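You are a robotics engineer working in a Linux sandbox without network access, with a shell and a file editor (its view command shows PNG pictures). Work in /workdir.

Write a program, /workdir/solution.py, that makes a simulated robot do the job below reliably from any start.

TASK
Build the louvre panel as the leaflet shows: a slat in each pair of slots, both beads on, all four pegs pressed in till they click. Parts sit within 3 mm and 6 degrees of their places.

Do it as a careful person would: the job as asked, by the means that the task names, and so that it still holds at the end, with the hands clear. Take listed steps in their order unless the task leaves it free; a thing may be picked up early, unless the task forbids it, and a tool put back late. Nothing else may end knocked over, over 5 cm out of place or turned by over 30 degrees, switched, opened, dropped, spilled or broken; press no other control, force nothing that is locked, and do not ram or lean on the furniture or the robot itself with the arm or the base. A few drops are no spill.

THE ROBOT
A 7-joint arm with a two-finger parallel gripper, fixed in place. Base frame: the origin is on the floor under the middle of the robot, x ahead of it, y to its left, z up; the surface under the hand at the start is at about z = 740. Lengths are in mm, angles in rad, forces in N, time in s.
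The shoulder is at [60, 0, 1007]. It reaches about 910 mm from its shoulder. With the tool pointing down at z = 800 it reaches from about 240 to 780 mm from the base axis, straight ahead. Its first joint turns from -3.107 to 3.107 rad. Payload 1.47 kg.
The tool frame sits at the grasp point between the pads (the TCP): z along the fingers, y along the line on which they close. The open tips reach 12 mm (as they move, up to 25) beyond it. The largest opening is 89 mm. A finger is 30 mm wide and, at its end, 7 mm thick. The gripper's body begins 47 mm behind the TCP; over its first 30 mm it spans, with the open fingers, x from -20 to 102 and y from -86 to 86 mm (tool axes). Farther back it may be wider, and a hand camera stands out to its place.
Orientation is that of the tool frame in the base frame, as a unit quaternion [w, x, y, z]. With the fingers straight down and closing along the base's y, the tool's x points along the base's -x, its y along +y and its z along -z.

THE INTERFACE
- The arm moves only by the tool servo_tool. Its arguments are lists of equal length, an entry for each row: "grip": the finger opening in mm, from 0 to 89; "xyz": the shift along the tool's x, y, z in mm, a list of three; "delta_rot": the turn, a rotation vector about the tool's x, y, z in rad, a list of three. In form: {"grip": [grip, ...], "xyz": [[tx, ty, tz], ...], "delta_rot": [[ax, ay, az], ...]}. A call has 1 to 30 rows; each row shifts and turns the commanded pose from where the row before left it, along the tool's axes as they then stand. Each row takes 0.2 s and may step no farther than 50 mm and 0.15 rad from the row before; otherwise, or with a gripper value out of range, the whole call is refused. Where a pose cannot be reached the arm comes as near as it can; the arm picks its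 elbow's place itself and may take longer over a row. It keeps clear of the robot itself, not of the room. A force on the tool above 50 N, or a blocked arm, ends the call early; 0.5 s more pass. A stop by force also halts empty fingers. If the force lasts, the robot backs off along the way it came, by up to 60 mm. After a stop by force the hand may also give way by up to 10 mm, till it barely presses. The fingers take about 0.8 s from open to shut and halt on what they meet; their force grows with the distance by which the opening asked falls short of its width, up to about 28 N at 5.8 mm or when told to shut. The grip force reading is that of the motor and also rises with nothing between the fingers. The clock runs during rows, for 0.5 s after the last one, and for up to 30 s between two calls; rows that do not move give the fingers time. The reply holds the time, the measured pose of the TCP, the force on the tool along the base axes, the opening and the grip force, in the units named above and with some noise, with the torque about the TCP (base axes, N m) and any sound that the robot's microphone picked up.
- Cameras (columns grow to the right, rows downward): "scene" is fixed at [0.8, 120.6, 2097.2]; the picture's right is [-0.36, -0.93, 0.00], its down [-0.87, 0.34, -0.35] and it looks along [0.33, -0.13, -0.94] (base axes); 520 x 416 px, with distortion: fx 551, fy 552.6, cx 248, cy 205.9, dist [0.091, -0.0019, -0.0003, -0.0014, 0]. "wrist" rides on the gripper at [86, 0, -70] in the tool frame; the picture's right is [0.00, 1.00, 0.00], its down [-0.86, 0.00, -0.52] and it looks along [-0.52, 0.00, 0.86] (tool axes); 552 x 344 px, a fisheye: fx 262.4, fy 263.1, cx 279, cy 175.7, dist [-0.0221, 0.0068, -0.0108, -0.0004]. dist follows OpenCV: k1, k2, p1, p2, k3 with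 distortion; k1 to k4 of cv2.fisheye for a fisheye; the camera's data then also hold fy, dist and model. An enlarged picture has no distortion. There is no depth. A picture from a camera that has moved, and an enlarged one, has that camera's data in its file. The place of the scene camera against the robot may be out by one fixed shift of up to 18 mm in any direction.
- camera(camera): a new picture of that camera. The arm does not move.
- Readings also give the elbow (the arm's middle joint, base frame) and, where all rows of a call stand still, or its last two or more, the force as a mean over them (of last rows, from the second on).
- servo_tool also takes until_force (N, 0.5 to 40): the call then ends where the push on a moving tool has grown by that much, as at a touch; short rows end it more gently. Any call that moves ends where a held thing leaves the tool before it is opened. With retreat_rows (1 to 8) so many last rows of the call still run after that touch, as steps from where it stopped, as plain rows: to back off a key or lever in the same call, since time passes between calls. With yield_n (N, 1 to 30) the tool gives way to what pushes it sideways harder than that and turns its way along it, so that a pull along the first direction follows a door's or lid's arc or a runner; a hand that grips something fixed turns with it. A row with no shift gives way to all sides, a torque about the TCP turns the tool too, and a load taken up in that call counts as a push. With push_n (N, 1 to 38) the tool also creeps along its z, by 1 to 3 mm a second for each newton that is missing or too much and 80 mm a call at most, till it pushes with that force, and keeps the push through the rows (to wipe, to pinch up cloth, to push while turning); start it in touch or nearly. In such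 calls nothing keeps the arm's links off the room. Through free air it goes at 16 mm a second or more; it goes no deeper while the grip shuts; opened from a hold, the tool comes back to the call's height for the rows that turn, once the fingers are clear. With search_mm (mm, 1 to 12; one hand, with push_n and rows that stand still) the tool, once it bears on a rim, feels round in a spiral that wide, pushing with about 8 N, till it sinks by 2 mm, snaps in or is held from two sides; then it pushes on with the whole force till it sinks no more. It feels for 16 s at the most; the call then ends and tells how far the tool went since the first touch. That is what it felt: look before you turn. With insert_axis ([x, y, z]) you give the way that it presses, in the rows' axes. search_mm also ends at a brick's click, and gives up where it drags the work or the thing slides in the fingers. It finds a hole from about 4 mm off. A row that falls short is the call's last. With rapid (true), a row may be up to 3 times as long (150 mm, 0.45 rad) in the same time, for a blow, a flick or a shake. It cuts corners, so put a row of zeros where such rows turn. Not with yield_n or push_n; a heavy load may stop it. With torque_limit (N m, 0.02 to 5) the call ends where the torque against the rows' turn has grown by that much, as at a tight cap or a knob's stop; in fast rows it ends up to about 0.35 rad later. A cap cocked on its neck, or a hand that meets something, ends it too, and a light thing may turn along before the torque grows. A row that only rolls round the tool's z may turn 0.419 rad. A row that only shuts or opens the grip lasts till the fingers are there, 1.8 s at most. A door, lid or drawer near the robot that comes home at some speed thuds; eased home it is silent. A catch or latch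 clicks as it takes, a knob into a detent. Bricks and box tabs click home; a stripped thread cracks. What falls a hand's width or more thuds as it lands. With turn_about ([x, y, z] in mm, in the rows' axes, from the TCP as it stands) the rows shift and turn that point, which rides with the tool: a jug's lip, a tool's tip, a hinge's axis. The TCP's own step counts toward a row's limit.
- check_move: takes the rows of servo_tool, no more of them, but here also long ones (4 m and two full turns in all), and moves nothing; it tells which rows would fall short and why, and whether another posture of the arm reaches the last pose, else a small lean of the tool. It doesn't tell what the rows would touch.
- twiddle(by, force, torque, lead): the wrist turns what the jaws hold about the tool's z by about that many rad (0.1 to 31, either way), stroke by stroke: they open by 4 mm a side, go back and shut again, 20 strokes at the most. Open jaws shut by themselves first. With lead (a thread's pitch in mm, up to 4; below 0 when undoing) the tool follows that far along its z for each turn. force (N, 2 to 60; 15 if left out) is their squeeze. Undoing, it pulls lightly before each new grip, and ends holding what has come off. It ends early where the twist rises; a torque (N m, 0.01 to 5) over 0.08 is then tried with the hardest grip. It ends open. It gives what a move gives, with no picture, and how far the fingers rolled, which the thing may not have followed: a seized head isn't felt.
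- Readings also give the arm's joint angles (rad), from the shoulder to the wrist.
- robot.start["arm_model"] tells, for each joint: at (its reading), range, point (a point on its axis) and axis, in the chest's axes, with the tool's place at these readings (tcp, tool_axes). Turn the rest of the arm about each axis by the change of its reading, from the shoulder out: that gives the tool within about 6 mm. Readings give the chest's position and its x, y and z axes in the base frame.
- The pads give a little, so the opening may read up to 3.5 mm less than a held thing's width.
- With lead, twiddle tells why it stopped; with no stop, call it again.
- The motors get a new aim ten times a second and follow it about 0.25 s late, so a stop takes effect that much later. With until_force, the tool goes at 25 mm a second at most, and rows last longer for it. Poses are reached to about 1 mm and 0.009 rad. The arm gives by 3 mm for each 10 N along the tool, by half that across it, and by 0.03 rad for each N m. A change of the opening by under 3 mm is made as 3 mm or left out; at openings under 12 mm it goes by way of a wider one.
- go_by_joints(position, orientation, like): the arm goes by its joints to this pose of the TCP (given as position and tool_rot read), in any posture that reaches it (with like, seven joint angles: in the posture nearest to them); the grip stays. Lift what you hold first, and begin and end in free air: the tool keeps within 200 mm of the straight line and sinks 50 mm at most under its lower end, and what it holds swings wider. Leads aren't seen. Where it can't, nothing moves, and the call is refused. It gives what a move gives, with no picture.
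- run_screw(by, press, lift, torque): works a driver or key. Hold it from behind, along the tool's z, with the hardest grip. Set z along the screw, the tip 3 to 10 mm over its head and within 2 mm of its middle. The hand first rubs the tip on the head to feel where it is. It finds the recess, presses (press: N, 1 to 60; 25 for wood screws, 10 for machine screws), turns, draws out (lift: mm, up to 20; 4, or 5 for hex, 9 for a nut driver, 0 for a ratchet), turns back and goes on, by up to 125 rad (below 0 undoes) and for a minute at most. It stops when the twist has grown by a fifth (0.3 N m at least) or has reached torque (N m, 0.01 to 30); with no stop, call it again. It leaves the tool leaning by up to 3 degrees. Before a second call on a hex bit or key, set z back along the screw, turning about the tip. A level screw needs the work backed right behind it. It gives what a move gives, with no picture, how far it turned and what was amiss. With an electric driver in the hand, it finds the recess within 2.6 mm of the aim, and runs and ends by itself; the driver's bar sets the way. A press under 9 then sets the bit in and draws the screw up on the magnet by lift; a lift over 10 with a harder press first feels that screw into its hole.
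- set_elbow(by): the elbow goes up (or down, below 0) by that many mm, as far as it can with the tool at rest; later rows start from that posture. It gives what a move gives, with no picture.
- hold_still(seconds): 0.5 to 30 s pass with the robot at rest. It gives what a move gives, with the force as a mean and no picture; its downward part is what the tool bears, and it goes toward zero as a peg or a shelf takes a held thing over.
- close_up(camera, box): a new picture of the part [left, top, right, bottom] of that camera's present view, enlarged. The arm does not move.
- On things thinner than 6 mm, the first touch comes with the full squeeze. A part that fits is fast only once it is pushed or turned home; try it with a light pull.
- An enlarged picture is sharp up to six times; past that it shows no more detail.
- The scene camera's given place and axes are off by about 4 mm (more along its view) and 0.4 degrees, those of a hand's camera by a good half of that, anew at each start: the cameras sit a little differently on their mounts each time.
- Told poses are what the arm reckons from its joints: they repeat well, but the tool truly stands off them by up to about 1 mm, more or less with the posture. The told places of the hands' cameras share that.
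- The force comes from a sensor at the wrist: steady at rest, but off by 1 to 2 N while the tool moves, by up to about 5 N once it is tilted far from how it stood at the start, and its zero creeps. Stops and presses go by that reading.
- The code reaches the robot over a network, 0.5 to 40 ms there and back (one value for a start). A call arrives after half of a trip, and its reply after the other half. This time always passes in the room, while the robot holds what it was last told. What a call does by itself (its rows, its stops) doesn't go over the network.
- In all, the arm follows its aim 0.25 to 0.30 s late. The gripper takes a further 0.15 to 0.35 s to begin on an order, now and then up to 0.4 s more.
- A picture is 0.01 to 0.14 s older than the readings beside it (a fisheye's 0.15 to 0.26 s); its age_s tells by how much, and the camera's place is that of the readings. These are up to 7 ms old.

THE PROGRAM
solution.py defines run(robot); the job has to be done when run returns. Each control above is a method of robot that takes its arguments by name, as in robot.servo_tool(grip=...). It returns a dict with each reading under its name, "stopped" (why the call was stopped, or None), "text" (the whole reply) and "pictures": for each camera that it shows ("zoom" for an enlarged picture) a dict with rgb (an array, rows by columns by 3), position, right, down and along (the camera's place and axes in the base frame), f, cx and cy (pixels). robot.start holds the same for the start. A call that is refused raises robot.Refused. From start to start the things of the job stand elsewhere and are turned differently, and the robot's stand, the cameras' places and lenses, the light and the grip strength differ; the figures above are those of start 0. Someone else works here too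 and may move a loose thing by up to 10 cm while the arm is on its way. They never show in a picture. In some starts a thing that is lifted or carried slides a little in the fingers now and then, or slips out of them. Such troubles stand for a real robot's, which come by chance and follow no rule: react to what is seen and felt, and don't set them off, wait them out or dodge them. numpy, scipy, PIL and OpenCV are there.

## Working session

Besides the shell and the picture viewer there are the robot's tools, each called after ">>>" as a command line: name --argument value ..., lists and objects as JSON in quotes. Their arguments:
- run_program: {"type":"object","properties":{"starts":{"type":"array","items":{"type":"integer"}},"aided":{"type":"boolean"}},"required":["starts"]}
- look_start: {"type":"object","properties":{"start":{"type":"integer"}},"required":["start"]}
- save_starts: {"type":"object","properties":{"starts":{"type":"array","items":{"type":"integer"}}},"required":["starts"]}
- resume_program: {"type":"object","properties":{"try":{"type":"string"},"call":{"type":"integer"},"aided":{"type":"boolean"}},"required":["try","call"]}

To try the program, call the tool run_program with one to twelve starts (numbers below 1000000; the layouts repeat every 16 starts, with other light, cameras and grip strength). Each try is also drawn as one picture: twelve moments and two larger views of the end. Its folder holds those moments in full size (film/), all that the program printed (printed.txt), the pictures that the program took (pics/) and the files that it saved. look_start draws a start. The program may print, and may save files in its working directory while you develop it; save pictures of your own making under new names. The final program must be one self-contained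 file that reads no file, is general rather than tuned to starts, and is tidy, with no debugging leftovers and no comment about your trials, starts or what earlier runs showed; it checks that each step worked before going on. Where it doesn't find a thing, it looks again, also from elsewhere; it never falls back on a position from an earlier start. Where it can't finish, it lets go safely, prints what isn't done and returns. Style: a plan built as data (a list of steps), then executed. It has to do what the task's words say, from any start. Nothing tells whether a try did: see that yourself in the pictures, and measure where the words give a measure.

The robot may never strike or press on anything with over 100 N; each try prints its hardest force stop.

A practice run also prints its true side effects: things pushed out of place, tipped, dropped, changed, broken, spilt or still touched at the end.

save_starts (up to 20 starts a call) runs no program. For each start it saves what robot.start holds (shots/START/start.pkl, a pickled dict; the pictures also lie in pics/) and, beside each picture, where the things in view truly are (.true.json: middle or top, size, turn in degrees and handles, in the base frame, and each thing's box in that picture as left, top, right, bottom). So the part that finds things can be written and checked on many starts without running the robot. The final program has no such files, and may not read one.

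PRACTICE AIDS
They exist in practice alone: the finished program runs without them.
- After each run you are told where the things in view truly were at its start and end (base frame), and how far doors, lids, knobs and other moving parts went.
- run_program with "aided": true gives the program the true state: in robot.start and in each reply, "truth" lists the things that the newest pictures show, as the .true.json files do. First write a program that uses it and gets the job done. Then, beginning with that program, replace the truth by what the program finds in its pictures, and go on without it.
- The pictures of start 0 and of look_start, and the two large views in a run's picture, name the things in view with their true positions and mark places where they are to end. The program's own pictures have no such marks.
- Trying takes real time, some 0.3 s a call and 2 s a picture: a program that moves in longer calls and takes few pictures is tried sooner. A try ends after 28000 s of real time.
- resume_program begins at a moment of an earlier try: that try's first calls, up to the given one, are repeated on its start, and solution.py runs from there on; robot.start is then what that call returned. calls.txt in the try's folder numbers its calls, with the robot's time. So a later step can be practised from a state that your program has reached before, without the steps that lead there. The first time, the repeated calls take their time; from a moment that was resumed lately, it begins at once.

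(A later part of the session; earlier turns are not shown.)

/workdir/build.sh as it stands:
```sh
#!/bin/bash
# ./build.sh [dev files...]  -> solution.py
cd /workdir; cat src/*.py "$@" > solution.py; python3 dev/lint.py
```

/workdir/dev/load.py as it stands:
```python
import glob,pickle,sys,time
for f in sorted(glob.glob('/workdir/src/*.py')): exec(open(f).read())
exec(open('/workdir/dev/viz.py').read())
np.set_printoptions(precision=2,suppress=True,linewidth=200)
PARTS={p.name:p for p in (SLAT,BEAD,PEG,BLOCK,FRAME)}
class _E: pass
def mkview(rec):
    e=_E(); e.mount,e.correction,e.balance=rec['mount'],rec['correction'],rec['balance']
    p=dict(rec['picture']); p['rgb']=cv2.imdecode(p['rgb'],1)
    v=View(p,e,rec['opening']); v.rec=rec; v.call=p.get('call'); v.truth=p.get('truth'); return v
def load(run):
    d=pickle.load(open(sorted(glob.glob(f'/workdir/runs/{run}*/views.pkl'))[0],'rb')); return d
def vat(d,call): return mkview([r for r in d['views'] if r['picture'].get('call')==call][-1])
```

```bash
cd /workdir && cat src/70_steps.py; cat dev/debug.py dev/drops.py dev/strays.py dev/ed.py
```

```text
# ------------------------------------------------------- finding the frame

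def colours_at(views, points):
    return np.vstack([view.read(view.rgb, view.pixels(points))[view.sees(points)] for view in views])


def find_frame(worker):
    """Looks over the table till the frame shows; gives its rough pose and the pictures.

    The table, which is the bluest thing in sight, also tells the camera's colour cast.
    """
    eye, shots = worker.eye, []
    for reach, bearings in ((500, (45, 0, -45)), (600, (-85, -20, 20, 85))):
        shots += [worker.overview(bearing * DEG, reach) for bearing in bearings]
        colours = colours_at([View(picture, eye, WIDE_OPEN) for picture, _ in shots],
                             corners(range(280, 620, 8), range(-350, 350, 8), (TABLE_Z,))) + 0.01
        tints = colours / colours[:, 1:2]
        blueness = tints[:, 2] - tints[:, 0]
        eye.balance = eye.balance * TABLE_TINT / np.median(tints[blueness > np.median(blueness)], 0)
        found = [entry for picture, target in shots
                 for entry in spot(View(picture, eye, WIDE_OPEN), FRAME, target, 480) if entry[0] > 0.65]
        if found:
            return max(found, key=lambda entry: entry[0])[1], shots
    raise Trouble("the frame is not to be seen")


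def calibrate(worker, frame):
    """Sees the frame's holes from several sides, and so finds the frame and the camera's true seat."""
    eye, sights, views = worker.eye, [], []
    outward = heading(frame[:3, 1] * np.sign(frame[:3, 1] @ frame[:3, 3]))
    for yaw, pitch in ((-85, -22), (0, -5), (0, -38), (85, -22), (40, -10), (-40, -10)):
        if len(views) >= 4 and len(sights) >= 12:
            break
        yaw = outward + yaw * DEG
        target = moved(pose(frame[:3, 3]) @ turn(Z, yaw), -25 * X)
        if worker.look_at(target, 270, [(yaw, pitch + change) for change in (0, 12, -12)]):
            view = eye.view(Eye.MEDIUM)
            holes = [(place, find_hole(view, "brightness", frame @ pose(place), 13, 13)) for place in FRAME_HOLES]
            sights += [(view, place, view.pixels(hole)) for place, hole in holes if hole is not None]
            views.append(view)
    if len(sights) < 8:
        raise Trouble("the frame's holes are not to be seen")

    def unpacked(x):
        return nudge(x[:6] * np.repeat([2.5, 0.004], 3)), frame @ nudge(np.r_[x[6:9], 0, 0, x[9] / 100])

    def misses(x):
        correction, where = unpacked(x)
        return np.concatenate([
            (view.pixels(moved(where, place), view.told @ correction) - pixel) * view.grain(moved(where, place))
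            for view, place, pixel in sights] + [0.1 * x[:6]])

    result = least_squares(misses, np.zeros(10), loss="soft_l1", f_scale=0.3)
    if np.median(np.abs(result.fun)) > 0.4:
        raise Trouble("the views of the frame do not agree")
    eye.correction, frame = unpacked(result.x)
    return frame, views


def survey(worker):
    """Finds the frame, the way that its slots lean, the leaflet and the loose parts."""
    eye, bench = worker.eye, worker.bench
    worker.go(raised(worker.arm.aim, max(1.0, TABLE_Z + 350 - worker.arm.aim[2, 3])), step=30)
    rough, shots = find_frame(worker)
    bench.leaflet = find_leaflet([View(picture, eye, WIDE_OPEN) for picture, _ in shots], rough)
    frame, views = calibrate(worker, rough)
    shadows = corners(SLOT_MOUTHS - 3.5, (-67, -65, 65, 67), (0,))
    bench.frame = min((frame, frame @ turn(Z, np.pi)),
                      key=lambda where: np.median(colours_at(views, moved(where, shadows))))
    bench.fixed = [Thing(CLEATS, frame)]
    bench.table_z = frame[2, 3] - REBATE_HEIGHT
    for picture, target in shots:
        bench.take_stock(View(picture, eye, WIDE_OPEN), target, 480)


# -------------------------------------------------------------------- slats

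def slat_grasps(where):
    """Pinches on the faces of a standing slat, at its upper edge."""
    if abs(where[2, 2]) < 0.9:
        return
    outward = np.sign(np.cross(Z, where[:3, 1]) @ where[:3, 3])
    for side, tilt, along in itertools.product((outward, -outward), (0, 10, 20), (0, 20, -20)):
        depth = 11 + 8 * np.sin(tilt * DEG)
        yield Grasp(pinch(moved(where, X * along) + Z * 17.5, side * where[:3, 1], tilt * DEG, 7, (0, depth)), 7, 18)


def slat_place(slot):
    return shift(x=SLOT_MOUTHS[slot]) @ turn(Y, SLOT_LEAN) @ shift(z=-SLAT_SEAT) @ turn(Z, 90 * DEG)


def fit_slat(worker, slot):
    arm, bench = worker.arm, worker.bench

    def seat_for(hold):
        seats = sorted((slat_place(slot) @ turn(Z, yaw) for yaw in (0, np.pi)),
                       key=lambda seat: -(bench.frame @ seat @ inverse(hold))[:3, 0] @ level(bench.frame[:3, 3]))
        return next((seat for seat in seats
                     if worker.can_reach(*[bench.frame @ seat @ shift(z=z) @ inverse(hold) for z in (0, 70)])), None)

    def grasps_of(where):
        return (grasp for grasp in slat_grasps(where) if seat_for(inverse(grasp.tool) @ where) is not None)

    worker.fetch(SLAT, grasps_of, lambda where: [])
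    seat = seat_for(worker.held.where)
    for along, across in ((0, 0), (0, 0), (1.5, 0), (-1.5, 0), (0, 1), (0, -1)):
        worker.bring(bench.frame @ seat @ shift(-20 * np.sign(worker.held.where[0, 0]), 0, 70))
        bench.follow_frame(worker.eye.view(Eye.WIDE))
        line = bench.frame @ seat @ shift(along, across)
        worker.go(worker.tool_at(line @ shift(z=52)), step=6)
        if arm.line(worker.tool_at(line @ shift(z=27)), step=1.5, touch=7):
            break
        worker.go(worker.tool_at(line @ shift(z=55)), step=5)
    else:
        raise Trouble("the slat does not enter its slots")
    short = next((z for z in np.arange(-1.5, 27) if worker.gap(
        [worker.tool_at(line @ shift(z=z))], 13, frame_boxes(bench.frame)) > 0.8), 27)
    arm.line(worker.tool_at(line @ shift(z=short)), step=2.5, touch=10)
    print('slat in', short, (inverse(line) @ arm.at @ worker.held.where)[2, 3])
    worker.let_go(6.5)


def slat_is_in(worker, slot):
    """Sees the slat in its slots and, unless the fingers took it all the way, pushes it home."""
    arm, bench, place = worker.arm, worker.bench, slat_place(slot)
    view, _ = worker.look_at_panel()
    seat = bench.frame @ place
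    print('slat pale', view.colour_at("pale", moved(seat, corners(range(-50, 51, 10), (0,), (8, 15)))).mean())
    if view.colour_at("pale", moved(seat, corners(range(-50, 51, 10), (0,), (8, 15)))).mean() < 0.6:
        return False
    if not worker.last_seen or moved(inverse(seat), worker.last_seen.place)[2] > 1.5:
        crest = moved(bench.frame, X * (SLOT_MOUTHS[slot] - 3))
        closing = bench.frame[:3, 1] * np.sign(np.cross(Z, bench.frame[:3, 1]) @ crest)
        tool = worker.poke(crest, closing, seat[:3, 2] * 45)
        arm.line(pose(seat[:3, 2] * -2.5) @ tool, step=3, touch=8)
        proud = arm.at[2, 3] - tool[2, 3]
        print('slat pushed', proud, arm.force)
        worker.withdraw()
        if proud > 1:
            return False
    bench.built["slat", slot] = Thing(SLAT, place)
    return True


# -------------------------------------------------------------------- beads

def bead_grasps(where):
    """Pinches across a bead; the camera is to see one of its holes."""
    for tilt, along, side in itertools.product((0, 15, 30), (25, 45, 10, 65, -10, -40), (1, -1)):
        upright = pinch(where[:3, 3], side * where[:3, 1], 0, 26)
        point = where[:3, 3] + upright[:3, 0] * along + Z * (15.5 * np.sin(tilt * DEG) - 1)
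        yield Grasp(pinch(point, side * where[:3, 1], tilt * DEG, 26), 26, 36)


def bead_place(side):
    return turn(Z, np.pi * side) @ BEAD_PLACE


def fit_bead(worker, side):
    """Sets one end of a bead in the rebate, slides it to the corner, lowers the other and draws both to the rim."""
    arm = worker.arm
    seat = worker.bench.frame @ bead_place(side)

    def grasps_of(where):
        return (grasp for grasp in bead_grasps(where)
                if worker.can_reach(*[raised(seat, height) @ inverse(where) @ grasp.tool for height in (0, 60)]))

    worker.fetch(BEAD, grasps_of, bead_grasps)
    worker.bring(seat @ shift(0, -2, 30))
    for end in (1, -1):
        tilt = turn(Y, end * 3 * DEG)
        worker.go(worker.tool_at(seat @ shift(-5 * end, -3, 20) @ tilt), step=4)
        for stop in (shift(-5 * end, -3, 6.5) @ tilt, shift(2.5 * end, -3, 6.5) @ tilt,
                     shift(2 * end, -3, -1), shift(0, 3, -1)):
            arm.line(worker.tool_at(seat @ stop), step=1.5, touch=12)
            worker.check_load()
            print('bead at', (inverse(seat) @ arm.at @ worker.held.where)[:3, 3], seat[:3, :3].T @ arm.force)
        if worker.last_seen.place[2] - seat[2, 3] < 1:
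            return worker.let_go(10)
        worker.go(raised(arm.aim, 12), step=3)
    raise Trouble("the bead does not drop into its rebate")


def bead_is_on(worker, side):
    bench = worker.bench
    bench.built["bead", side] = Thing(BEAD, bead_place(side))
    for yaw in (0, 35, -35):
        _, holes = worker.look_at_panel(yaw * DEG)
        if len(holes) == len(FRAME_HOLES):
            found = moved(inverse(bench.frame), list(holes.values()))
            if np.abs(found - FRAME_HOLES)[:, :2].max() < 1.3:
                return True
    del bench.built["bead", side]
    return False


# --------------------------------------------------------------------- pegs

def peg_pinches(where, point, closing, width, ways):
    """Pinches at a point of a lying peg, as deep as the table allows.

    Each way is a tilt, a roll about the peg, and the place of the point across the pads.
    """
    table_z, opening = where[2, 3] - PEG.rests[0][2, 3], width + 9
    tips = corners((-15.5, 15.5), (-opening / 2 - 7, opening / 2 + 7), (tip_reach(width),))
    for tilt, roll, aside in ways:
        tool = where @ turn(Z, roll * DEG) @ inverse(where) @ pinch(point, closing, tilt * DEG, width, (aside, 0))
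        depth = (moved(tool, tips)[:, 2].min() - table_z - 0.8) / -tool[2, 2]
        if depth > 2:
            yield Grasp(tool @ shift(z=depth), width, opening)


def peg_grasps(where):
    """Pinches on a lying peg's head from behind, so that its shank stands out past the tips."""
    return peg_pinches(where, where[:3, 3], np.cross(where[:3, 2], Z), 15, [(tilt, 0, -11) for tilt in (50, 45, 40)])


def peg_shifting_grasps(where):
    """Any pinch, across the head, end to end or across the shank, that serves to lay a peg elsewhere."""
    across = np.cross(where[:3, 2], Z)
    for place, closing, width, rolls in ((0, across, 15, (0, 15, -15)), (13, where[:3, 2], 39, (0,)),
                                         (24, across, 7, (0,))):
        for roll, tilt, side in itertools.product(rolls, (0, 20, -20, 35, 50, -35), (1, -1)):
            asides = (0,) if width == 7 else (-10 * np.sign(tilt),) if tilt else (0, 11, -11)
            yield from peg_pinches(where, moved(where, Z * place), side * closing, width,
                                   [(tilt, roll, aside) for aside in asides])


def peg_place(index):
    return pose(FRAME_HOLES[index] + Z * (BEAD_HEIGHT + PEG_HEAD / 2)) @ turn(X, np.pi)


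def peg_depth(worker, tool):
    """How far the fingers have room to go down with a peg from this pose."""
    obstacles = worker.bench.obstacles()
    return next((depth for depth in range(17, 0, -1) if worker.gap([raised(tool, -depth)], 25, obstacles) > 1.2), 0)


def best_peg_entry(worker, hole):
    """The easiest pose of the tool that holds the peg upright with its tip at a hole."""
    options = []
    for yaw in range(0, 360, 20):
        tool = worker.tool_at(pose(hole + Z * PEG_TIP) @ turn(X, np.pi) @ turn(Z, yaw * DEG))
        above = [raised(tool, 20), raised(tool, 45)]
        if worker.can_reach(raised(tool, -16), *above) and worker.gap(above, 25, worker.bench.obstacles()) > 12:
            joints, depth = worker.solve(tool), peg_depth(worker, tool)
            if depth >= 7:
                options.append((abs(joints[6]) + abs(joints[4]) + 3 * abs(joints[3] - 2) - depth / 2, tool))
    if not options:
        raise Trouble("the peg's hole is out of reach")
    return min(options, key=lambda option: option[0])[1]


def sight_hole(worker, hole):
    """Finds the held peg's tip, which rests on the bead, and the hole beside it in one picture."""
    guess = worker.arm.at @ worker.held.where
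    guess = raised(guess, hole[2] - moved(guess, Z * PEG_TIP)[2])
    view = worker.eye.view_of(np.vstack([moved(guess, SHANK.skin), hole + turned([(0, 8)])]))
    red, green, _ = cv2.split(cv2.GaussianBlur(view.rgb, (0, 0), 0.8))
    view.colours["brown"] = ramp((red - green) / (red + green + 0.05), 0.03, 0.2)  # the bead tints the hue
    view.cover([moved(guess, turned([(0, 6), (23, 6)]))])
    axes = pose_yz(0, level(view.tool[:3, 1]), Z)[:3, :3]
    shank = measure(view, SHANK, guess, axes, (0, 1, 4, 0, 0, 0), (5, 3, 1.5, 0.8))
    tip, camera = moved(shank.where, Z * PEG_TIP), view.camera[:3, 3]
    expected = camera + (hole - camera) * (tip - camera)[2] / (hole - camera)[2]
    mouth = find_hole(view, "brightness", pose(expected, axes), 8, 4)
    print('way', shank.grade, tip, hole, expected, mouth)
    if mouth is None or shank.grade < 0.3:
        raise Trouble("the peg's tip and its hole cannot be made out")
    worker.held = Thing(PEG, inverse(view.tool) @ shank.where)
    return mouth


def set_peg(worker, index):
    """Rests a peg's tip on the bead beside its hole, sees how far off the hole is, and stands the peg in it."""
    arm, bench = worker.arm, worker.bench

    def tip_at(tool):
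        return moved(tool @ worker.held.where, Z * PEG_TIP)

    looks = (worker.look_at_panel(yaw * DEG)[1] for yaw in (0, 35, -35))
    hole = next((holes[index] for holes in looks if index in holes), None)
    if hole is None:
        raise Trouble("the peg's hole is not to be seen")
    worker.fetch(PEG, peg_grasps, peg_shifting_grasps)
    along, inward = bench.frame[:3, 0], -bench.frame[:3, 1] * np.sign(FRAME_HOLES[index, 1])
    tool = best_peg_entry(worker, hole)
    beside = pose(3 * inward - 12 * along * np.sign(along @ tool[:3, 0])) @ tool
    worker.travel(raised(tool, 20))
    for _ in range(3):
        worker.go(raised(beside, 10), step=4)
        if arm.line(raised(beside, -8), step=0.7, touch=2.5):
            raise Trouble("the peg's tip does not meet the bead")
        worker.check_load()
        mouth = sight_hole(worker, hole)
        tool = pose(mouth - tip_at(arm.aim)) @ arm.aim
        for stop in (raised(arm.aim, 9), raised(tool, 9), raised(tool, 3)):
            worker.go(stop, step=3)
        print('stray', tip_at(arm.at) - mouth)
        tool = pose((mouth - tip_at(arm.at)) * [0.7, 0.7, 0]) @ tool
        worker.go(raised(tool, 1.5))
        arm.line(raised(tool, -4), step=1, touch=6)
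        print('peg first', tip_at(arm.at) - mouth, arm.force)
        if (mouth - tip_at(arm.at))[2] > 0.9:
            arm.line(raised(tool, -peg_depth(worker, tool)), step=1.5, touch=14)
        worker.check_load()
        print('peg in', peg_depth(worker, tool), tip_at(arm.at) - mouth, arm.force)
        if (mouth - tip_at(arm.at))[2] > 5:
            return worker.let_go(26)
        worker.go(raised(tool, 10), step=3)
    raise Trouble("the peg does not enter its hole")


def peg_is_home(worker, index):
    """Sees the peg stand in its hole, and presses it down till it clicks."""
    arm, bench, place = worker.arm, worker.bench, peg_place(index)
    bench.built["peg", index] = Thing(PEG, raised(place, 22))
    view, _ = worker.look_at_panel()
    top = moved(bench.frame @ place, -Z * PEG_HEAD / 2)
    print('peg brown', view.colour_at("brown", top + corners((0,), (0,), range(-4, 9, 2))))
    if view.colour_at("brown", top + corners((0,), (0,), range(-4, 9, 2))).mean() < 0.3:
        del bench.built["peg", index]
        return False
    tool = worker.poke(top, np.cross(top - arm.kinematics.shoulder, Z), Z * 36)
    idle, clicks = arm.force, arm.clicks
    arm.line(raised(tool, -2), step=2, touch=3)
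    print('peg top', arm.at[2, 3] - tool[2, 3])
    while arm.clicks == clicks and arm.force[2] - idle[2] < 38 and arm.aim[2, 3] > tool[2, 3] - 24:
        ease = np.clip(0.12 * (arm.force - idle) + 0.4 * (top - arm.at[:3, 3]), -1, 1) * [1, 1, 0]
        if not arm.line(pose(ease - 2.2 * Z) @ arm.aim, step=1.2):
            break
    print('press', arm.at[:3, 3] - tool[:3, 3], arm.force - idle, arm.clicks)
    is_home = arm.clicks > clicks or abs(arm.at[2, 3] - tool[2, 3] + 1.5) < 1.5
    if is_home:
        bench.built["peg", index] = Thing(PEG, place)
    worker.withdraw()
    return is_home


# --------------------------------------------------------------------- plan

Step = collections.namedtuple("Step", "name do check arguments")

PLAN = ([Step("find the frame", survey, lambda worker: worker.bench.frame is not None, ())]
        + [Step(f"fit slat {slot + 1}", fit_slat, slat_is_in, (slot,)) for slot in range(7)]
        + [Step(f"fit bead {side + 1}", fit_bead, bead_is_on, (side,)) for side in range(2)]
        + [Step(f"fit peg {hole + 1}", set_peg, peg_is_home, (hole,)) for hole in range(4)])


def attempt(worker, action, *arguments):
    """Runs an action; after a trouble, frees the hand and gives None."""
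    try:
        return action(worker, *arguments)
    except (Trouble, worker.arm.robot.Refused) as trouble:
        print(f"TROUBLE {trouble}")
    for _ in range(2):
        try:
            return worker.recover()
        except (Trouble, worker.arm.robot.Refused) as trouble:
            print(f"TROUBLE in recovery {trouble}")


def run(robot):
    worker = Worker(robot)
    for step in PLAN:
        for _ in range(4):
            print('==', step.name)
            attempt(worker, step.do, *step.arguments)
            if attempt(worker, step.check, *step.arguments):
                break
            print('TROUBLE check failed')
        else:
            return
    worker.look_at_panel()
    print('== all done')

# ---- dev only
import pickle, traceback, time, os
np.set_printoptions(precision=2, suppress=True, linewidth=200)
_LOG=open('log.txt','w'); _VIEWS=[]; _N=[0]; _TRUTH=[None]
_STATES={}
def _state():
    w=_W[0]; b=w.bench; nm={id(v):k for k,v in globals().items() if isinstance(v,Part)}
    t=lambda x:(nm[id(x.part)],x.where,x.grade,x.sure)
    return dict(eye=(w.eye.mount,w.eye.correction,w.eye.balance,w.eye.count),aim=w.arm.aim,opening=w.arm.opening,table_z=b.table_z,frame=b.frame,leaflet=b.leaflet,
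      loose=[t(x) for x in b.loose],fixed=[t(x) for x in b.fixed],built={k:t(x) for k,x in b.built.items()},is_table=np.packbits(b.is_table))
def print(*a):
    if a[0]=='==' and len(a)>1: _STATES[_N[0]]=dict(_state(),step=a[1])
    _LOG.write(f'[{_N[0]}] '+' '.join(' '.join(str(x).split()) for x in a)+'\n'); _LOG.flush()
class _Spy:
    def __init__(s,robot): s._r=robot; s.start=robot.start; s.Refused=robot.Refused
    def __getattr__(s,name):
        def call(**kw):
            try: r=getattr(s._r,name)(**kw)
            except s.Refused as e: print('  REFUSED',name,e); raise
            _N[0]+=1
            extra={k:v for k,v in r.items() if k not in('text','time_s','position','tool_rot','wrist_force','moment','width','gripper_force','joint angles','elbow',"joints allow a turn about the tool's z of",'chest position','chest axes','truth','pictures','stopped')}
            if name=='close_up': _TRUTH[0]=r.get('truth'); r['pictures']['zoom']['call']=_N[0]; r['pictures']['zoom']['truth']=r.get('truth')
            elif name not in('hold_still','camera') or set(extra)-{'mean force','stops so far'}: print('  .',name[:5],'t',r.get('time_s'),r.get('position'),'F',r.get('wrist_force'),'w',r.get('width'),'touch' if 'until_force' in kw else '',(r['stopped'] or '').replace('the force on the tool changed by as much as was asked','TOUCHED').split('; the commanded')[0][:200],{k:v for k,v in extra.items() if not k.startswith(('stopped in','mean force','stops so far'))} or '')
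            return r
        return call
_vinit=View.__init__
def _vi(s,picture,eye,opening):
    _vinit(s,picture,eye,opening); s.call=picture.get('call'); s.rec=dict(picture=dict(picture,rgb=cv2.imencode('.jpg',picture['rgb'],[cv2.IMWRITE_JPEG_QUALITY,97,cv2.IMWRITE_JPEG_SAMPLING_FACTOR,cv2.IMWRITE_JPEG_SAMPLING_FACTOR_444])[1]),mount=eye.mount,correction=eye.correction,balance=eye.balance,opening=opening,fits=[]); _VIEWS.append(s.rec)
View.__init__=_vi
_measure=measure
def measure(view,part,guess,axes,slack,*a):
    t=_measure(view,part,guess,axes,slack,*a); who=traceback.extract_stack()[-2].name
    view.rec['fits'].append((who,part.name,guess,axes,slack,a,t.where,t.grade))
    if who not in('<listcomp>','take_stock','<genexpr>'):
        d=axes.T@(t.where[:3,3]-guess[:3,3]); rv=axes.T@Rotation.from_matrix(t.where[:3,:3]@guess[:3,:3].T).as_rotvec()/DEG
        tr=[x for x in (view.rec['picture'].get('truth') or []) if x['name'].endswith(part.name)]
        mid=moved(t.where,Z*13*(part is PEG)); e=''
        if tr: x=min(tr,key=lambda x:np.linalg.norm(mid-x['centre'])); e='true-fit %s tilt %s'%((axes.T@(x['centre']-mid)).round(1),x['tilt'])
        print(' measure',who,part.name,'grade %.2f'%t.grade,d,rv,e)
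    return t
_stock=Bench.take_stock
def _ts(s,view,*a):
    t0=time.time(); seen=_stock(s,view,*a)
    print(' stock',view.call,'%.1fs'%(time.time()-t0),[f'{t.part.name}{"" if t.sure else "?"} {t.place.round().astype(int)} {t.grade:.2f}' for t in seen]); return seen
Bench.take_stock=_ts
_ff=Bench.follow_frame
def _ff2(s,view,*a):
    old=s.frame; r=_ff(s,view,*a); d=step_between(old,s.frame)
    print(' follow',d[:2],'%.2f'%(d[5]/DEG),[(i,(moved(inverse(s.frame),h)-FRAME_HOLES[i])[:2].round(1).tolist()) for i,h in r.items()]); return r
Bench.follow_frame=_ff2
_W=[]; _winit=Worker.__init__
def _wi(s,robot): _winit(s,robot); _W.append(s)
Worker.__init__=_wi
_run=run
def run(robot):
    try: _run(_Spy(robot))
    except Exception: _LOG.write(traceback.format_exc())
    finally:
        b=_W[0].bench; print('frame',b.frame is not None and (b.frame[:3,3],heading(b.frame[:,0])/DEG),'cpu',time.process_time())
        pickle.dump(dict(views=_VIEWS,frame=b.frame,leaflet=b.leaflet,states=_STATES),open('views.pkl','wb')); _LOG.close()

def _drops(worker):
    arm,bench=worker.arm,worker.bench
    rng=np.random.default_rng(int(abs(bench.frame[1,3])*1000))
    n=int(rng.integers(1,4))
    for k in range(n): fit_slat(worker,k); slat_is_in(worker,k)
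    def drop(goal):
        worker.go(raised(arm.aim,20))
        here=(arm.aim@worker.held.where)[:3,3]; d=(goal-here)*[1,1,0]; f=rng.uniform(0.05,1); N=max(1,int(np.linalg.norm(d)*f/30))
        row=(arm.aim[:3,:3].T@d*f/N).tolist(); part=worker.held.part
        arm.note(arm.robot.servo_tool(grip=[0]*max(0,N-3)+[60]*min(3,N),xyz=[row]*N,delta_rot=[[0,0,0]]*N)); arm.aim=arm.at; arm.opening=60; worker.held=None
        p=bench.on_table(here+d*f)+Z*20
        worker.go(raised(arm.aim,40))
        vs=worker.views_around(p); print('DROP',part.name,p,[v.call for v in vs]); _STATES[vs[0].call]=dict(_state(),step='drop',part=part.name,point=p,calls=[v.call for v in vs])
    def one(worker,part,grasps,goal):
        worker.fetch(part,grasps,lambda w:[]); drop(goal)
    for k in range(4): attempt(worker,one,SLAT,slat_grasps,moved(bench.frame,[rng.uniform(-60,130),20,0]))
    for k in range(2): attempt(worker,one,BEAD,bead_grasps,moved(bench.frame,[0,73*(-1)**k,0]))
    for k in range(2): attempt(worker,one,PEG,peg_shifting_grasps,moved(bench.frame,[100,78*(-1)**k,0]))
PLAN=PLAN[:1]+[Step('drops',_drops,lambda w:True,())]
exec(open('/workdir/dev/load.py').read())
SLAT.flat=turn(X,90*DEG); BEAD.flat=np.eye(4); PEG.flat=turn(Y,90*DEG)
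def mkbench(s):
    b=Bench(); b.table_z,b.frame,b.leaflet=s['table_z'],s['frame'],s['leaflet']
    def t(x): r=Thing(globals()[x[0]],x[1],x[2]); r.sure=x[3]; return r
    b.loose=[t(x) for x in s['loose']]; b.fixed=[t(x) for x in s['fixed']]; b.built={k:t(x) for k,x in s['built'].items()}; return b
cases=pickle.load(open('tmp/drops.pkl','rb')); ims=[]
for i,(run,s,recs) in enumerate(cases):
    if s['part'] not in sys.argv[1]: continue
    b=mkbench(s); vs=[mkview(r) for r in recs]; part=PARTS[s['part']]; t0=time.time()
    w,sc=find_stray(vs,part,b.on_table(s['point']),b.obstacles())
    if w is None: print(i,'none'); continue
    mid=moved(w,Z*13*(part is PEG)); tr=[x for v in vs for x in v.truth if x['name'].endswith(part.name)]
    x=min(tr,key=lambda x:np.linalg.norm(mid-x['centre'])) if tr else dict(centre=mid,tilt=None)
    print(i,part.name,'score %.2f'%sc,'err',w[:3,:3].T@(x['centre']-mid),'tilt %.0f'%(np.arccos(abs(w[2,2]))/DEG),x['tilt'],'%.1fs'%(time.time()-t0))
    for v in vs[:2]:
        im=(np.clip(v.rgb,0,1)*255).astype(np.uint8)[:,:,::-1].copy()
        for so in part.solids: cv2.polylines(im,[(v.hull(moved(w,so))*16).astype(np.int32)],True,(0,0,255),1,cv2.LINE_AA,4)
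        p=v.pixels(mid); S=int(part.radius*3.2+30); im=cv2.resize(cv2.getRectSubPix(im,(S,S),tuple(map(float,p))),(200,200),interpolation=cv2.INTER_AREA); cv2.putText(im,str(i),(3,14),0,.5,(0,255,255)); ims.append(im)
sheet(ims,6)
def sub(f,a,b):
    s=open(f).read(); assert a in s,(f,a); open(f,'w').write(s.replace(a,b))
def cut(f,a,b,new):
    s=open(f).read(); i=s.index(a); j=s.index(b,i+1) if b else len(s); open(f,'w').write(s[:i]+new+s[j:])
G,P,A,V,B,W,S='src/10_geometry.py src/20_parts.py src/30_arm.py src/40_vision.py src/50_bench.py src/60_worker.py src/70_steps.py'.split()
```

```bash
cd /workdir && ./build.sh dev/debug.py; cat dev/sum.sh dev/lg.sh; ls runs | tail -3; ls; nproc
```

```text
NO ATTR part flat 611
unused def find_stray
unused def views_around
#!/bin/bash
for r in /workdir/runs/$1*; do echo "$(basename $r): $(grep '==' $r/log.txt | tail -1)"; grep -e TROUBLE -e Error -e thud -e 'passed its limit' $r/log.txt | grep -v "check failed" | cut -c1-${W:-130} | head -${N:-7} | sed 's/^/    /'; done
#!/bin/bash
# lg.sh run [from] [to] : condensed log
f=$(LC_ALL=C ls /workdir/runs/$1*/log.txt | head -1)
awk -v a=${2:-0} -v b=${3:-99999} '{n=substr($1,2)+0} (substr($0,1,1)!="[")||(n>=a&&n<=b)' $f | if [ -n "$ALL" ]; then cat; else grep -v -e '\. servo' -e '\. go_by' -e ' stock ' -e 'measure find_again'; fi | grep -v '\. hold_' | sed "s/{'stops so far[^}]*}//" | cut -c1-${W:-200} | head -${N:-70}
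024_start19
024_start22
024_start26
build.sh
dev
pics
runs
shots
solution.py
src
start0
tmp
2
```

>>> run_program --starts '[8,9,11,13,14,15,16,18]' --aided true

```text
start 8: the program ran to its end; ended at 768 s after 538 calls; force stops 0; side effects: none; picture: runs/025_start8/film.png
truly, at the start (base frame, mm): louvre slat middle [505.0, 408.0, 763.0], turned -91.0 degrees; louvre slat middle [504.0, 376.0, 763.0], turned -91.0 degrees; louvre slat middle [503.0, 344.0, 763.0], turned -91.0 degrees; louvre slat middle [502.0, 312.0, 763.0], turned -91.0 degrees; louvre slat middle [502.0, 280.0, 763.0], turned -91.0 degrees; louvre slat middle [501.0, 248.0, 763.0], turned -91.0 degrees; louvre slat middle [500.0, 216.0, 763.0], turned -91.0 degrees; louvre bead middle [503.0, -248.0, 747.0], turned -178.0 degrees; louvre bead middle [663.0, -332.0, 747.0], turned 176.0 degrees; bead peg middle [326.0, -308.0, 746.0], turned -167.0 degrees; bead peg middle [379.0, -308.0, 746.0], turned 67.0 degrees; bead peg middle [478.0, -321.0, 746.0], turned -133.0 degrees; bead peg middle [617.0, -145.0, 746.0], turned -29.0 degrees
truly, at the end (base frame, mm): louvre slat middle [497.0, 49.0, 759.0], turned -91.0 degrees; louvre slat middle [498.0, 85.0, 759.0], turned -91.0 degrees; louvre slat middle [496.0, 13.0, 759.0], turned -91.0 degrees; louvre slat middle [495.0, -22.0, 759.0], turned -91.0 degrees; louvre slat middle [493.0, -58.0, 759.0], turned -91.0 degrees; louvre slat middle [493.0, -94.0, 759.0], turned -91.0 degrees; louvre slat middle [492.0, -130.0, 759.0], turned -91.0 degrees; louvre bead middle [568.0, -25.0, 782.0], turned -91.0 degrees; louvre bead middle [421.0, -21.0, 782.0], turned 89.0 degrees; bead peg middle [570.0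, -125.0, 782.0], turned 5.0 degrees; bead peg middle [575.0, 75.0, 782.0], turned 14.0 degrees; bead peg middle [414.0, -121.0, 782.0], turned -5.0 degrees; bead peg middle [419.0, 79.0, 782.0], turned 36.0 degrees; louvre frame middle [495.0, -23.0, 759.0], turned -91.0 degrees; leaflet middle [820.0, -35.0, 873.0], turned -107.0 degrees

start 9: the program ran to its end; ended at 830 s after 577 calls; force stops 0; side effects: none; picture: runs/025_start9/film.png
truly, at the start (base frame, mm): louvre slat middle [495.0, 399.0, 763.0], turned -92.0 degrees; louvre slat middle [494.0, 367.0, 763.0], turned -92.0 degrees; louvre slat middle [493.0, 335.0, 763.0], turned -92.0 degrees; louvre slat middle [492.0, 303.0, 763.0], turned -92.0 degrees; louvre slat middle [491.0, 271.0, 763.0], turned -92.0 degrees; louvre slat middle [490.0, 239.0, 763.0], turned -92.0 degrees; louvre slat middle [489.0, 207.0, 763.0], turned -92.0 degrees; louvre bead middle [413.0, -282.0, 747.0], turned 175.0 degrees; louvre bead middle [614.0, -126.0, 747.0], turned -94.0 degrees; bead peg middle [337.0, -360.0, 746.0], turned -127.0 degrees; bead peg middle [521.0, -391.0, 746.0], turned -167.0 degrees; bead peg middle [623.0, -453.0, 746.0], turned -129.0 degrees; bead peg middle [305.0, -219.0, 746.0], turned 171.0 degrees; louvre frame middle [482.0, -32.0, 759.0], turned -92.0 degrees; leaflet middle [804.0, -31.0, 873.0], turned -81.0 degrees
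truly, at the end (base frame, mm): louvre slat middle [483.0, 5.0, 759.0], turned -92.0 degrees; louvre slat middle [484.0, 41.0, 759.0], turned -92.0 degrees; louvre slat middle [486.0, 77.0, 759.0], turned -92.0 degrees; louvre slat middle [482.0, -31.0, 759.0], turned -92.0 degrees; louvre slat middle [481.0, -67.0, 759.0], turned -92.0 degrees; louvre slat middle [479.0, -103.0, 759.0], turned -92.0 degrees; louvre slat middle [479.0, -139.0, 759.0], turned -92.0 degrees; louvre bead middle [555.0, -33.0, 782.0], turned -92.0 degrees; louvre bead middle [408.0, -29.0, 782.0], turned 88.0 degrees; bead peg middle [400.0, -129.0, 782.0], turned -38.0 degrees; bead peg middle [563.0, 66.0, 783.0], turned -156.0 degrees; bead peg middle [407.0, 71.0, 783.0], turned 15.0 degrees; bead peg middle [556.0, -134.0, 783.0], turned -14.0 degrees; louvre frame middle [482.0, -31.0, 759.0], turned -92.0 degrees; leaflet middle [804.0, -31.0, 873.0], turned -81.0 degrees

start 11: the program ran to its end; ended at 935 s after 679 calls; force stops 0; side effects: none; picture: runs/025_start11/film.png
truly, at the start (base frame, mm): louvre slat middle [162.0, 656.0, 763.0], turned -46.0 degrees; louvre slat middle [184.0, 633.0, 763.0], turned -46.0 degrees; louvre slat middle [207.0, 609.0, 763.0], turned -46.0 degrees; louvre slat middle [229.0, 586.0, 763.0], turned -46.0 degrees; louvre slat middle [251.0, 563.0, 763.0], turned -46.0 degrees; louvre slat middle [273.0, 540.0, 763.0], turned -46.0 degrees; louvre slat middle [295.0, 517.0, 763.0], turned -46.0 degrees; louvre bead middle [618.0, 166.0, 747.0], turned -139.0 degrees; louvre bead middle [647.0, 95.0, 747.0], turned 46.0 degrees; bead peg middle [868.0, 99.0, 746.0], turned 118.0 degrees; bead peg middle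 [780.0, 252.0, 746.0], turned -17.0 degrees; bead peg middle [795.0, 144.0, 746.0], turned 15.0 degrees; bead peg middle [611.0, -73.0, 746.0], turned 169.0 degrees; louvre frame middle [460.0, 344.0, 759.0], turned -46.0 degrees
truly, at the end (base frame, mm): louvre slat middle [533.0, 265.0, 759.0], turned -47.0 degrees; louvre slat middle [508.0, 291.0, 759.0], turned -47.0 degrees; louvre slat middle [459.0, 344.0, 759.0], turned -47.0 degrees; louvre slat middle [385.0, 423.0, 759.0], turned -47.0 degrees; louvre slat middle [484.0, 318.0, 759.0], turned -47.0 degrees; louvre slat middle [410.0, 397.0, 759.0], turned -47.0 degrees; louvre slat middle [435.0, 370.0, 759.0], turned -47.0 degrees; louvre bead middle [406.0, 293.0, 782.0], turned 133.0 degrees; louvre bead middle [513.0, 394.0, 782.0], turned -47.0 degrees; bead peg middle [470.0, 217.0, 783.0], turned 85.0 degrees; bead peg middle [448.0, 470.0, 782.0], turned -64.0 degrees; bead peg middle [795.0, 144.0, 746.0], turned 15.0 degrees; bead peg middle [334.0, 364.0, 782.0], turned -5.0 degrees; louvre frame middle [459.0, 344.0, 759.0], turned -47.0 degrees; leaflet middle [747.0, 545.0, 873.0], turned -57.0 degrees

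start 13: the program ran to its end; ended at 692 s after 474 calls; force stops 0; side effects: none; picture: runs/025_start13/film.png
truly, at the start (base frame, mm): louvre slat middle [534.0, 482.0, 763.0], turned -90.0 degrees; louvre slat middle [533.0, 450.0, 763.0], turned -90.0 degrees; louvre slat middle [533.0, 418.0, 763.0], turned -90.0 degrees; louvre slat middle [533.0, 386.0, 763.0], turned -90.0 degrees; louvre slat middle [533.0, 354.0, 763.0], turned -90.0 degrees; louvre slat middle [533.0, 322.0, 763.0], turned -90.0 degrees; louvre slat middle [533.0, 290.0, 763.0], turned -90.0 degrees; louvre bead middle [536.0, -290.0, 747.0], turned 177.0 degrees; louvre bead middle [631.0, -206.0, 747.0], turned 12.0 degrees; bead peg middle [470.0, -405.0, 746.0], turned 139.0 degrees; bead peg middle [389.0, -224.0, 746.0], turned 158.0 degrees; bead peg middle [580.0, -413.0, 746.0], turned 168.0 degrees; bead peg middle [395.0, -468.0, 746.0], turned 155.0 degrees; louvre frame middle [532.0, 51.0, 759.0], turned -90.0 degrees
truly, at the end (base frame, mm): louvre slat middle [533.0, 16.0, 759.0], turned -90.0 degrees; louvre slat middle [533.0, 52.0, 759.0], turned -90.0 degrees; louvre slat middle [533.0, 88.0, 759.0], turned -90.0 degrees; louvre slat middle [533.0, 124.0, 759.0], turned -90.0 degrees; louvre slat middle [534.0, 160.0, 759.0], turned -90.0 degrees; louvre slat middle [532.0, -20.0, 759.0], turned -90.0 degrees; louvre slat middle [532.0, -56.0, 759.0], turned -90.0 degrees; louvre bead middle [536.0, -290.0, 747.0], turned 177.0 degrees; louvre bead middle [606.0, 51.0, 782.0], turned -90.0 degrees; bead peg middle [470.0, -405.0, 746.0], turned 139.0 degrees; bead peg middle [389.0, -224.0, 746.0], turned 158.0 degrees; bead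 peg middle [580.0, -413.0, 746.0], turned 168.0 degrees; bead peg middle [395.0, -468.0, 746.0], turned 155.0 degrees; louvre frame middle [533.0, 52.0, 759.0], turned -90.0 degrees; leaflet middle [883.0, 104.0, 873.0], turned -87.0 degrees

start 14: the program ran to its end; ended at 841 s after 574 calls; force stops 0; side effects: none; picture: runs/025_start14/film.png
truly, at the start (base frame, mm): louvre slat middle [609.0, 386.0, 763.0], turned -97.0 degrees; louvre slat middle [605.0, 355.0, 763.0], turned -97.0 degrees; louvre slat middle [601.0, 323.0, 763.0], turned -97.0 degrees; louvre slat middle [597.0, 291.0, 763.0], turned -97.0 degrees; louvre slat middle [594.0, 259.0, 763.0], turned -97.0 degrees; louvre slat middle [590.0, 227.0, 763.0], turned -97.0 degrees; louvre slat middle [586.0, 196.0, 763.0], turned -97.0 degrees; louvre bead middle [488.0, -266.0, 747.0], turned 163.0 degrees; louvre bead middle [511.0, -338.0, 747.0], turned -7.0 degrees; bead peg middle [789.0, -347.0, 746.0], turned -28.0 degrees; bead peg middle [403.0, -520.0, 746.0], turned -40.0 degrees; bead peg middle [525.0, -516.0, 746.0], turned -66.0 degrees; bead peg middle [438.0, -375.0, 746.0], turned -165.0 degrees; louvre frame middle [557.0, -42.0, 759.0], turned -97.0 degrees; leaflet middle [817.0, 10.0, 873.0], turned -106.0 degrees
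truly, at the end (base frame, mm): louvre slat middle [567.0, 30.0, 759.0], turned -97.0 degrees; louvre slat middle [553.0, -77.0, 759.0], turned -97.0 degrees; louvre slat middle [543.0, -148.0, 759.0], turned -97.0 degrees; louvre slat middle [572.0, 66.0, 759.0], turned -97.0 degrees; louvre slat middle [549.0, -112.0, 759.0], turned -97.0 degrees; louvre slat middle [558.0, -41.0, 759.0], turned -97.0 degrees; louvre slat middle [562.0, -5.0, 759.0], turned -97.0 degrees; louvre bead middle [631.0, -51.0, 782.0], turned -97.0 degrees; louvre bead middle [485.0, -32.0, 782.0], turned 83.0 degrees; bead peg middle [467.0, -130.0, 782.0], turned -65.0 degrees; bead peg middle [493.0, 68.0, 783.0], turned -15.0 degrees; bead peg middle [648.0, 48.0, 782.0], turned -135.0 degrees; bead peg middle [622.0, -150.0, 783.0], turned -123.0 degrees; louvre frame middle [558.0, -41.0, 759.0], turned -97.0 degrees; leaflet middle [817.0, 10.0, 873.0], turned -106.0 degrees

start 15: the program ran to its end; ended at 818 s after 555 calls; force stops 0; side effects: none; picture: runs/025_start15/film.png
truly, at the start (base frame, mm): louvre slat middle [490.0, 268.0, 763.0], turned -97.0 degrees; louvre slat middle [486.0, 236.0, 763.0], turned -97.0 degrees; louvre slat middle [482.0, 205.0, 763.0], turned -97.0 degrees; louvre slat middle [478.0, 173.0, 763.0], turned -97.0 degrees; louvre slat middle [474.0, 141.0, 763.0], turned -97.0 degrees; louvre slat middle [470.0, 109.0, 763.0], turned -97.0 degrees; louvre slat middle [466.0, 78.0, 763.0], turned -97.0 degrees; louvre bead middle [352.0, -392.0, 747.0], turned 175.0 degrees; louvre bead middle [374.0, -448.0, 747.0], turned -9.0 degrees; bead peg middle [275.0, -150.0, 746.0], turned -113.0 degrees; bead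 peg middle [448.0, -360.0, 746.0], turned -139.0 degrees; bead peg middle [218.0, -492.0, 746.0], turned 113.0 degrees; bead peg middle [541.0, -384.0, 746.0], turned -58.0 degrees; louvre frame middle [438.0, -160.0, 759.0], turned -97.0 degrees
truly, at the end (base frame, mm): louvre slat middle [433.0, -196.0, 759.0], turned -97.0 degrees; louvre slat middle [451.0, -53.0, 759.0], turned -97.0 degrees; louvre slat middle [447.0, -88.0, 759.0], turned -97.0 degrees; louvre slat middle [442.0, -124.0, 759.0], turned -97.0 degrees; louvre slat middle [438.0, -160.0, 759.0], turned -97.0 degrees; louvre slat middle [428.0, -231.0, 759.0], turned -97.0 degrees; louvre slat middle [424.0, -267.0, 759.0], turned -97.0 degrees; louvre bead middle [510.0, -169.0, 782.0], turned -97.0 degrees; louvre bead middle [364.0, -151.0, 782.0], turned 83.0 degrees; bead peg middle [372.0, -51.0, 783.0], turned -14.0 degrees; bead peg middle [347.0, -249.0, 783.0], turned -25.0 degrees; bead peg middle [502.0, -269.0, 782.0], turned -5.0 degrees; bead peg middle [527.0, -71.0, 782.0], turned -15.0 degrees; louvre frame middle [437.0, -160.0, 759.0], turned -97.0 degrees; leaflet middle [776.0, -237.0, 873.0], turned -100.0 degrees

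start 16: the program ran to its end; ended at 778 s after 539 calls; force stops 0; side effects: none; picture: runs/025_start16/film.png
truly, at the start (base frame, mm): louvre slat middle [516.0, 378.0, 763.0], turned -95.0 degrees; louvre slat middle [513.0, 346.0, 763.0], turned -95.0 degrees; louvre slat middle [510.0, 314.0, 763.0], turned -95.0 degrees; louvre slat middle [508.0, 282.0, 763.0], turned -95.0 degrees; louvre slat middle [505.0, 251.0, 763.0], turned -95.0 degrees; louvre slat middle [503.0, 219.0, 763.0], turned -95.0 degrees; louvre slat middle [500.0, 187.0, 763.0], turned -95.0 degrees; louvre bead middle [451.0, -290.0, 747.0], turned 175.0 degrees; louvre bead middle [530.0, -359.0, 747.0], turned 169.0 degrees; bead peg middle [347.0, -382.0, 746.0], turned -169.0 degrees; bead peg middle [324.0, -448.0, 746.0], turned 101.0 degrees; bead peg middle [332.0, -172.0, 746.0], turned 150.0 degrees; bead peg middle [633.0, -222.0, 746.0], turned 92.0 degrees; louvre frame middle [480.0, -51.0, 759.0], turned -95.0 degrees
truly, at the end (base frame, mm): louvre slat middle [483.0, -16.0, 759.0], turned -95.0 degrees; louvre slat middle [486.0, 20.0, 759.0], turned -95.0 degrees; louvre slat middle [480.0, -51.0, 759.0], turned -95.0 degrees; louvre slat middle [471.0, -159.0, 759.0], turned -95.0 degrees; louvre slat middle [489.0, 56.0, 759.0], turned -95.0 degrees; louvre slat middle [477.0, -87.0, 759.0], turned -95.0 degrees; louvre slat middle [474.0, -123.0, 759.0], turned -95.0 degrees; louvre bead middle [406.0, -46.0, 782.0], turned 85.0 degrees; louvre bead middle [553.0, -58.0, 782.0], turned -95.0 degrees; bead peg middle [394.0, -145.0, 782.0], turned -5.0 degrees; bead peg middle [549.0, -158.0, 782.0], turned 15.0 degrees;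 bead peg middle [566.0, 41.0, 782.0], turned 16.0 degrees; bead peg middle [411.0, 55.0, 782.0], turned 15.0 degrees; louvre frame middle [480.0, -52.0, 759.0], turned -95.0 degrees; leaflet middle [811.0, 56.0, 873.0], turned -91.0 degrees

start 18: the program ran to its end; ended at 869 s after 606 calls; force stops 0; side effects: none; picture: runs/025_start18/film.png
truly, at the start (base frame, mm): louvre slat middle [528.0, 486.0, 763.0], turned -96.0 degrees; louvre slat middle [524.0, 455.0, 763.0], turned -96.0 degrees; louvre slat middle [521.0, 423.0, 763.0], turned -96.0 degrees; louvre slat middle [517.0, 391.0, 763.0], turned -96.0 degrees; louvre slat middle [514.0, 359.0, 763.0], turned -96.0 degrees; louvre slat middle [510.0, 327.0, 763.0], turned -96.0 degrees; louvre slat middle [507.0, 296.0, 763.0], turned -96.0 degrees; louvre bead middle [448.0, -184.0, 747.0], turned 173.0 degrees; louvre bead middle [457.0, -237.0, 747.0], turned -7.0 degrees; bead peg middle [677.0, -323.0, 746.0], turned -40.0 degrees; bead peg middle [594.0, -127.0, 746.0], turned 63.0 degrees; bead peg middle [442.0, -371.0, 746.0], turned -130.0 degrees; bead peg middle [414.0, -279.0, 746.0], turned 118.0 degrees; louvre frame middle [480.0, 58.0, 759.0], turned -96.0 degrees; leaflet middle [792.0, 123.0, 873.0], turned -113.0 degrees
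truly, at the end (base frame, mm): louvre slat middle [485.0, 95.0, 759.0], turned -96.0 degrees; louvre slat middle [481.0, 59.0, 759.0], turned -96.0 degrees; louvre slat middle [489.0, 131.0, 759.0], turned -96.0 degrees; louvre slat middle [472.0, -12.0, 759.0], turned -96.0 degrees; louvre slat middle [493.0, 166.0, 759.0], turned -96.0 degrees; louvre slat middle [477.0, 23.0, 759.0], turned -96.0 degrees; louvre slat middle [469.0, -48.0, 759.0], turned -96.0 degrees; louvre bead middle [553.0, 51.0, 782.0], turned -96.0 degrees; louvre bead middle [408.0, 67.0, 782.0], turned 84.0 degrees; bead peg middle [392.0, -32.0, 782.0], turned -20.0 degrees; bead peg middle [414.0, 167.0, 782.0], turned 38.0 degrees; bead peg middle [547.0, -49.0, 781.0], turned 71.0 degrees; bead peg middle [569.0, 150.0, 782.0], turned 15.0 degrees; louvre frame middle [480.0, 59.0, 759.0], turned -96.0 degrees; leaflet middle [792.0, 123.0, 873.0], turned -113.0 degrees
```

```bash
cd /workdir && dev/sum.sh 025
```

```text
025_start11: [657] == fit peg 4
    [158] TROUBLE the slat is no longer where it was
    [178] TROUBLE the slat is no longer where it was
    [490] TROUBLE the fingers met something over the peg
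    [586] TROUBLE the fingers met something over the peg
    [608] TROUBLE the fingers met something over the peg
    [648] TROUBLE the fingers met something over the peg
    [670] TROUBLE the fingers met something over the peg
025_start13: [426] == fit bead 2
    [318] TROUBLE no bead is to be had
    [369] TROUBLE no bead is to be had
    [417] TROUBLE no bead is to be had
    [465] TROUBLE no bead is to be had
025_start14: [574] == all done
025_start15: [555] == all done
025_start16: [539] == all done
025_start18: [605] == all done
    [254] TROUBLE the bead is no longer where it was
    [341] TROUBLE the peg is no longer where it was
025_start8: [538] == all done
025_start9: [577] == all done
```

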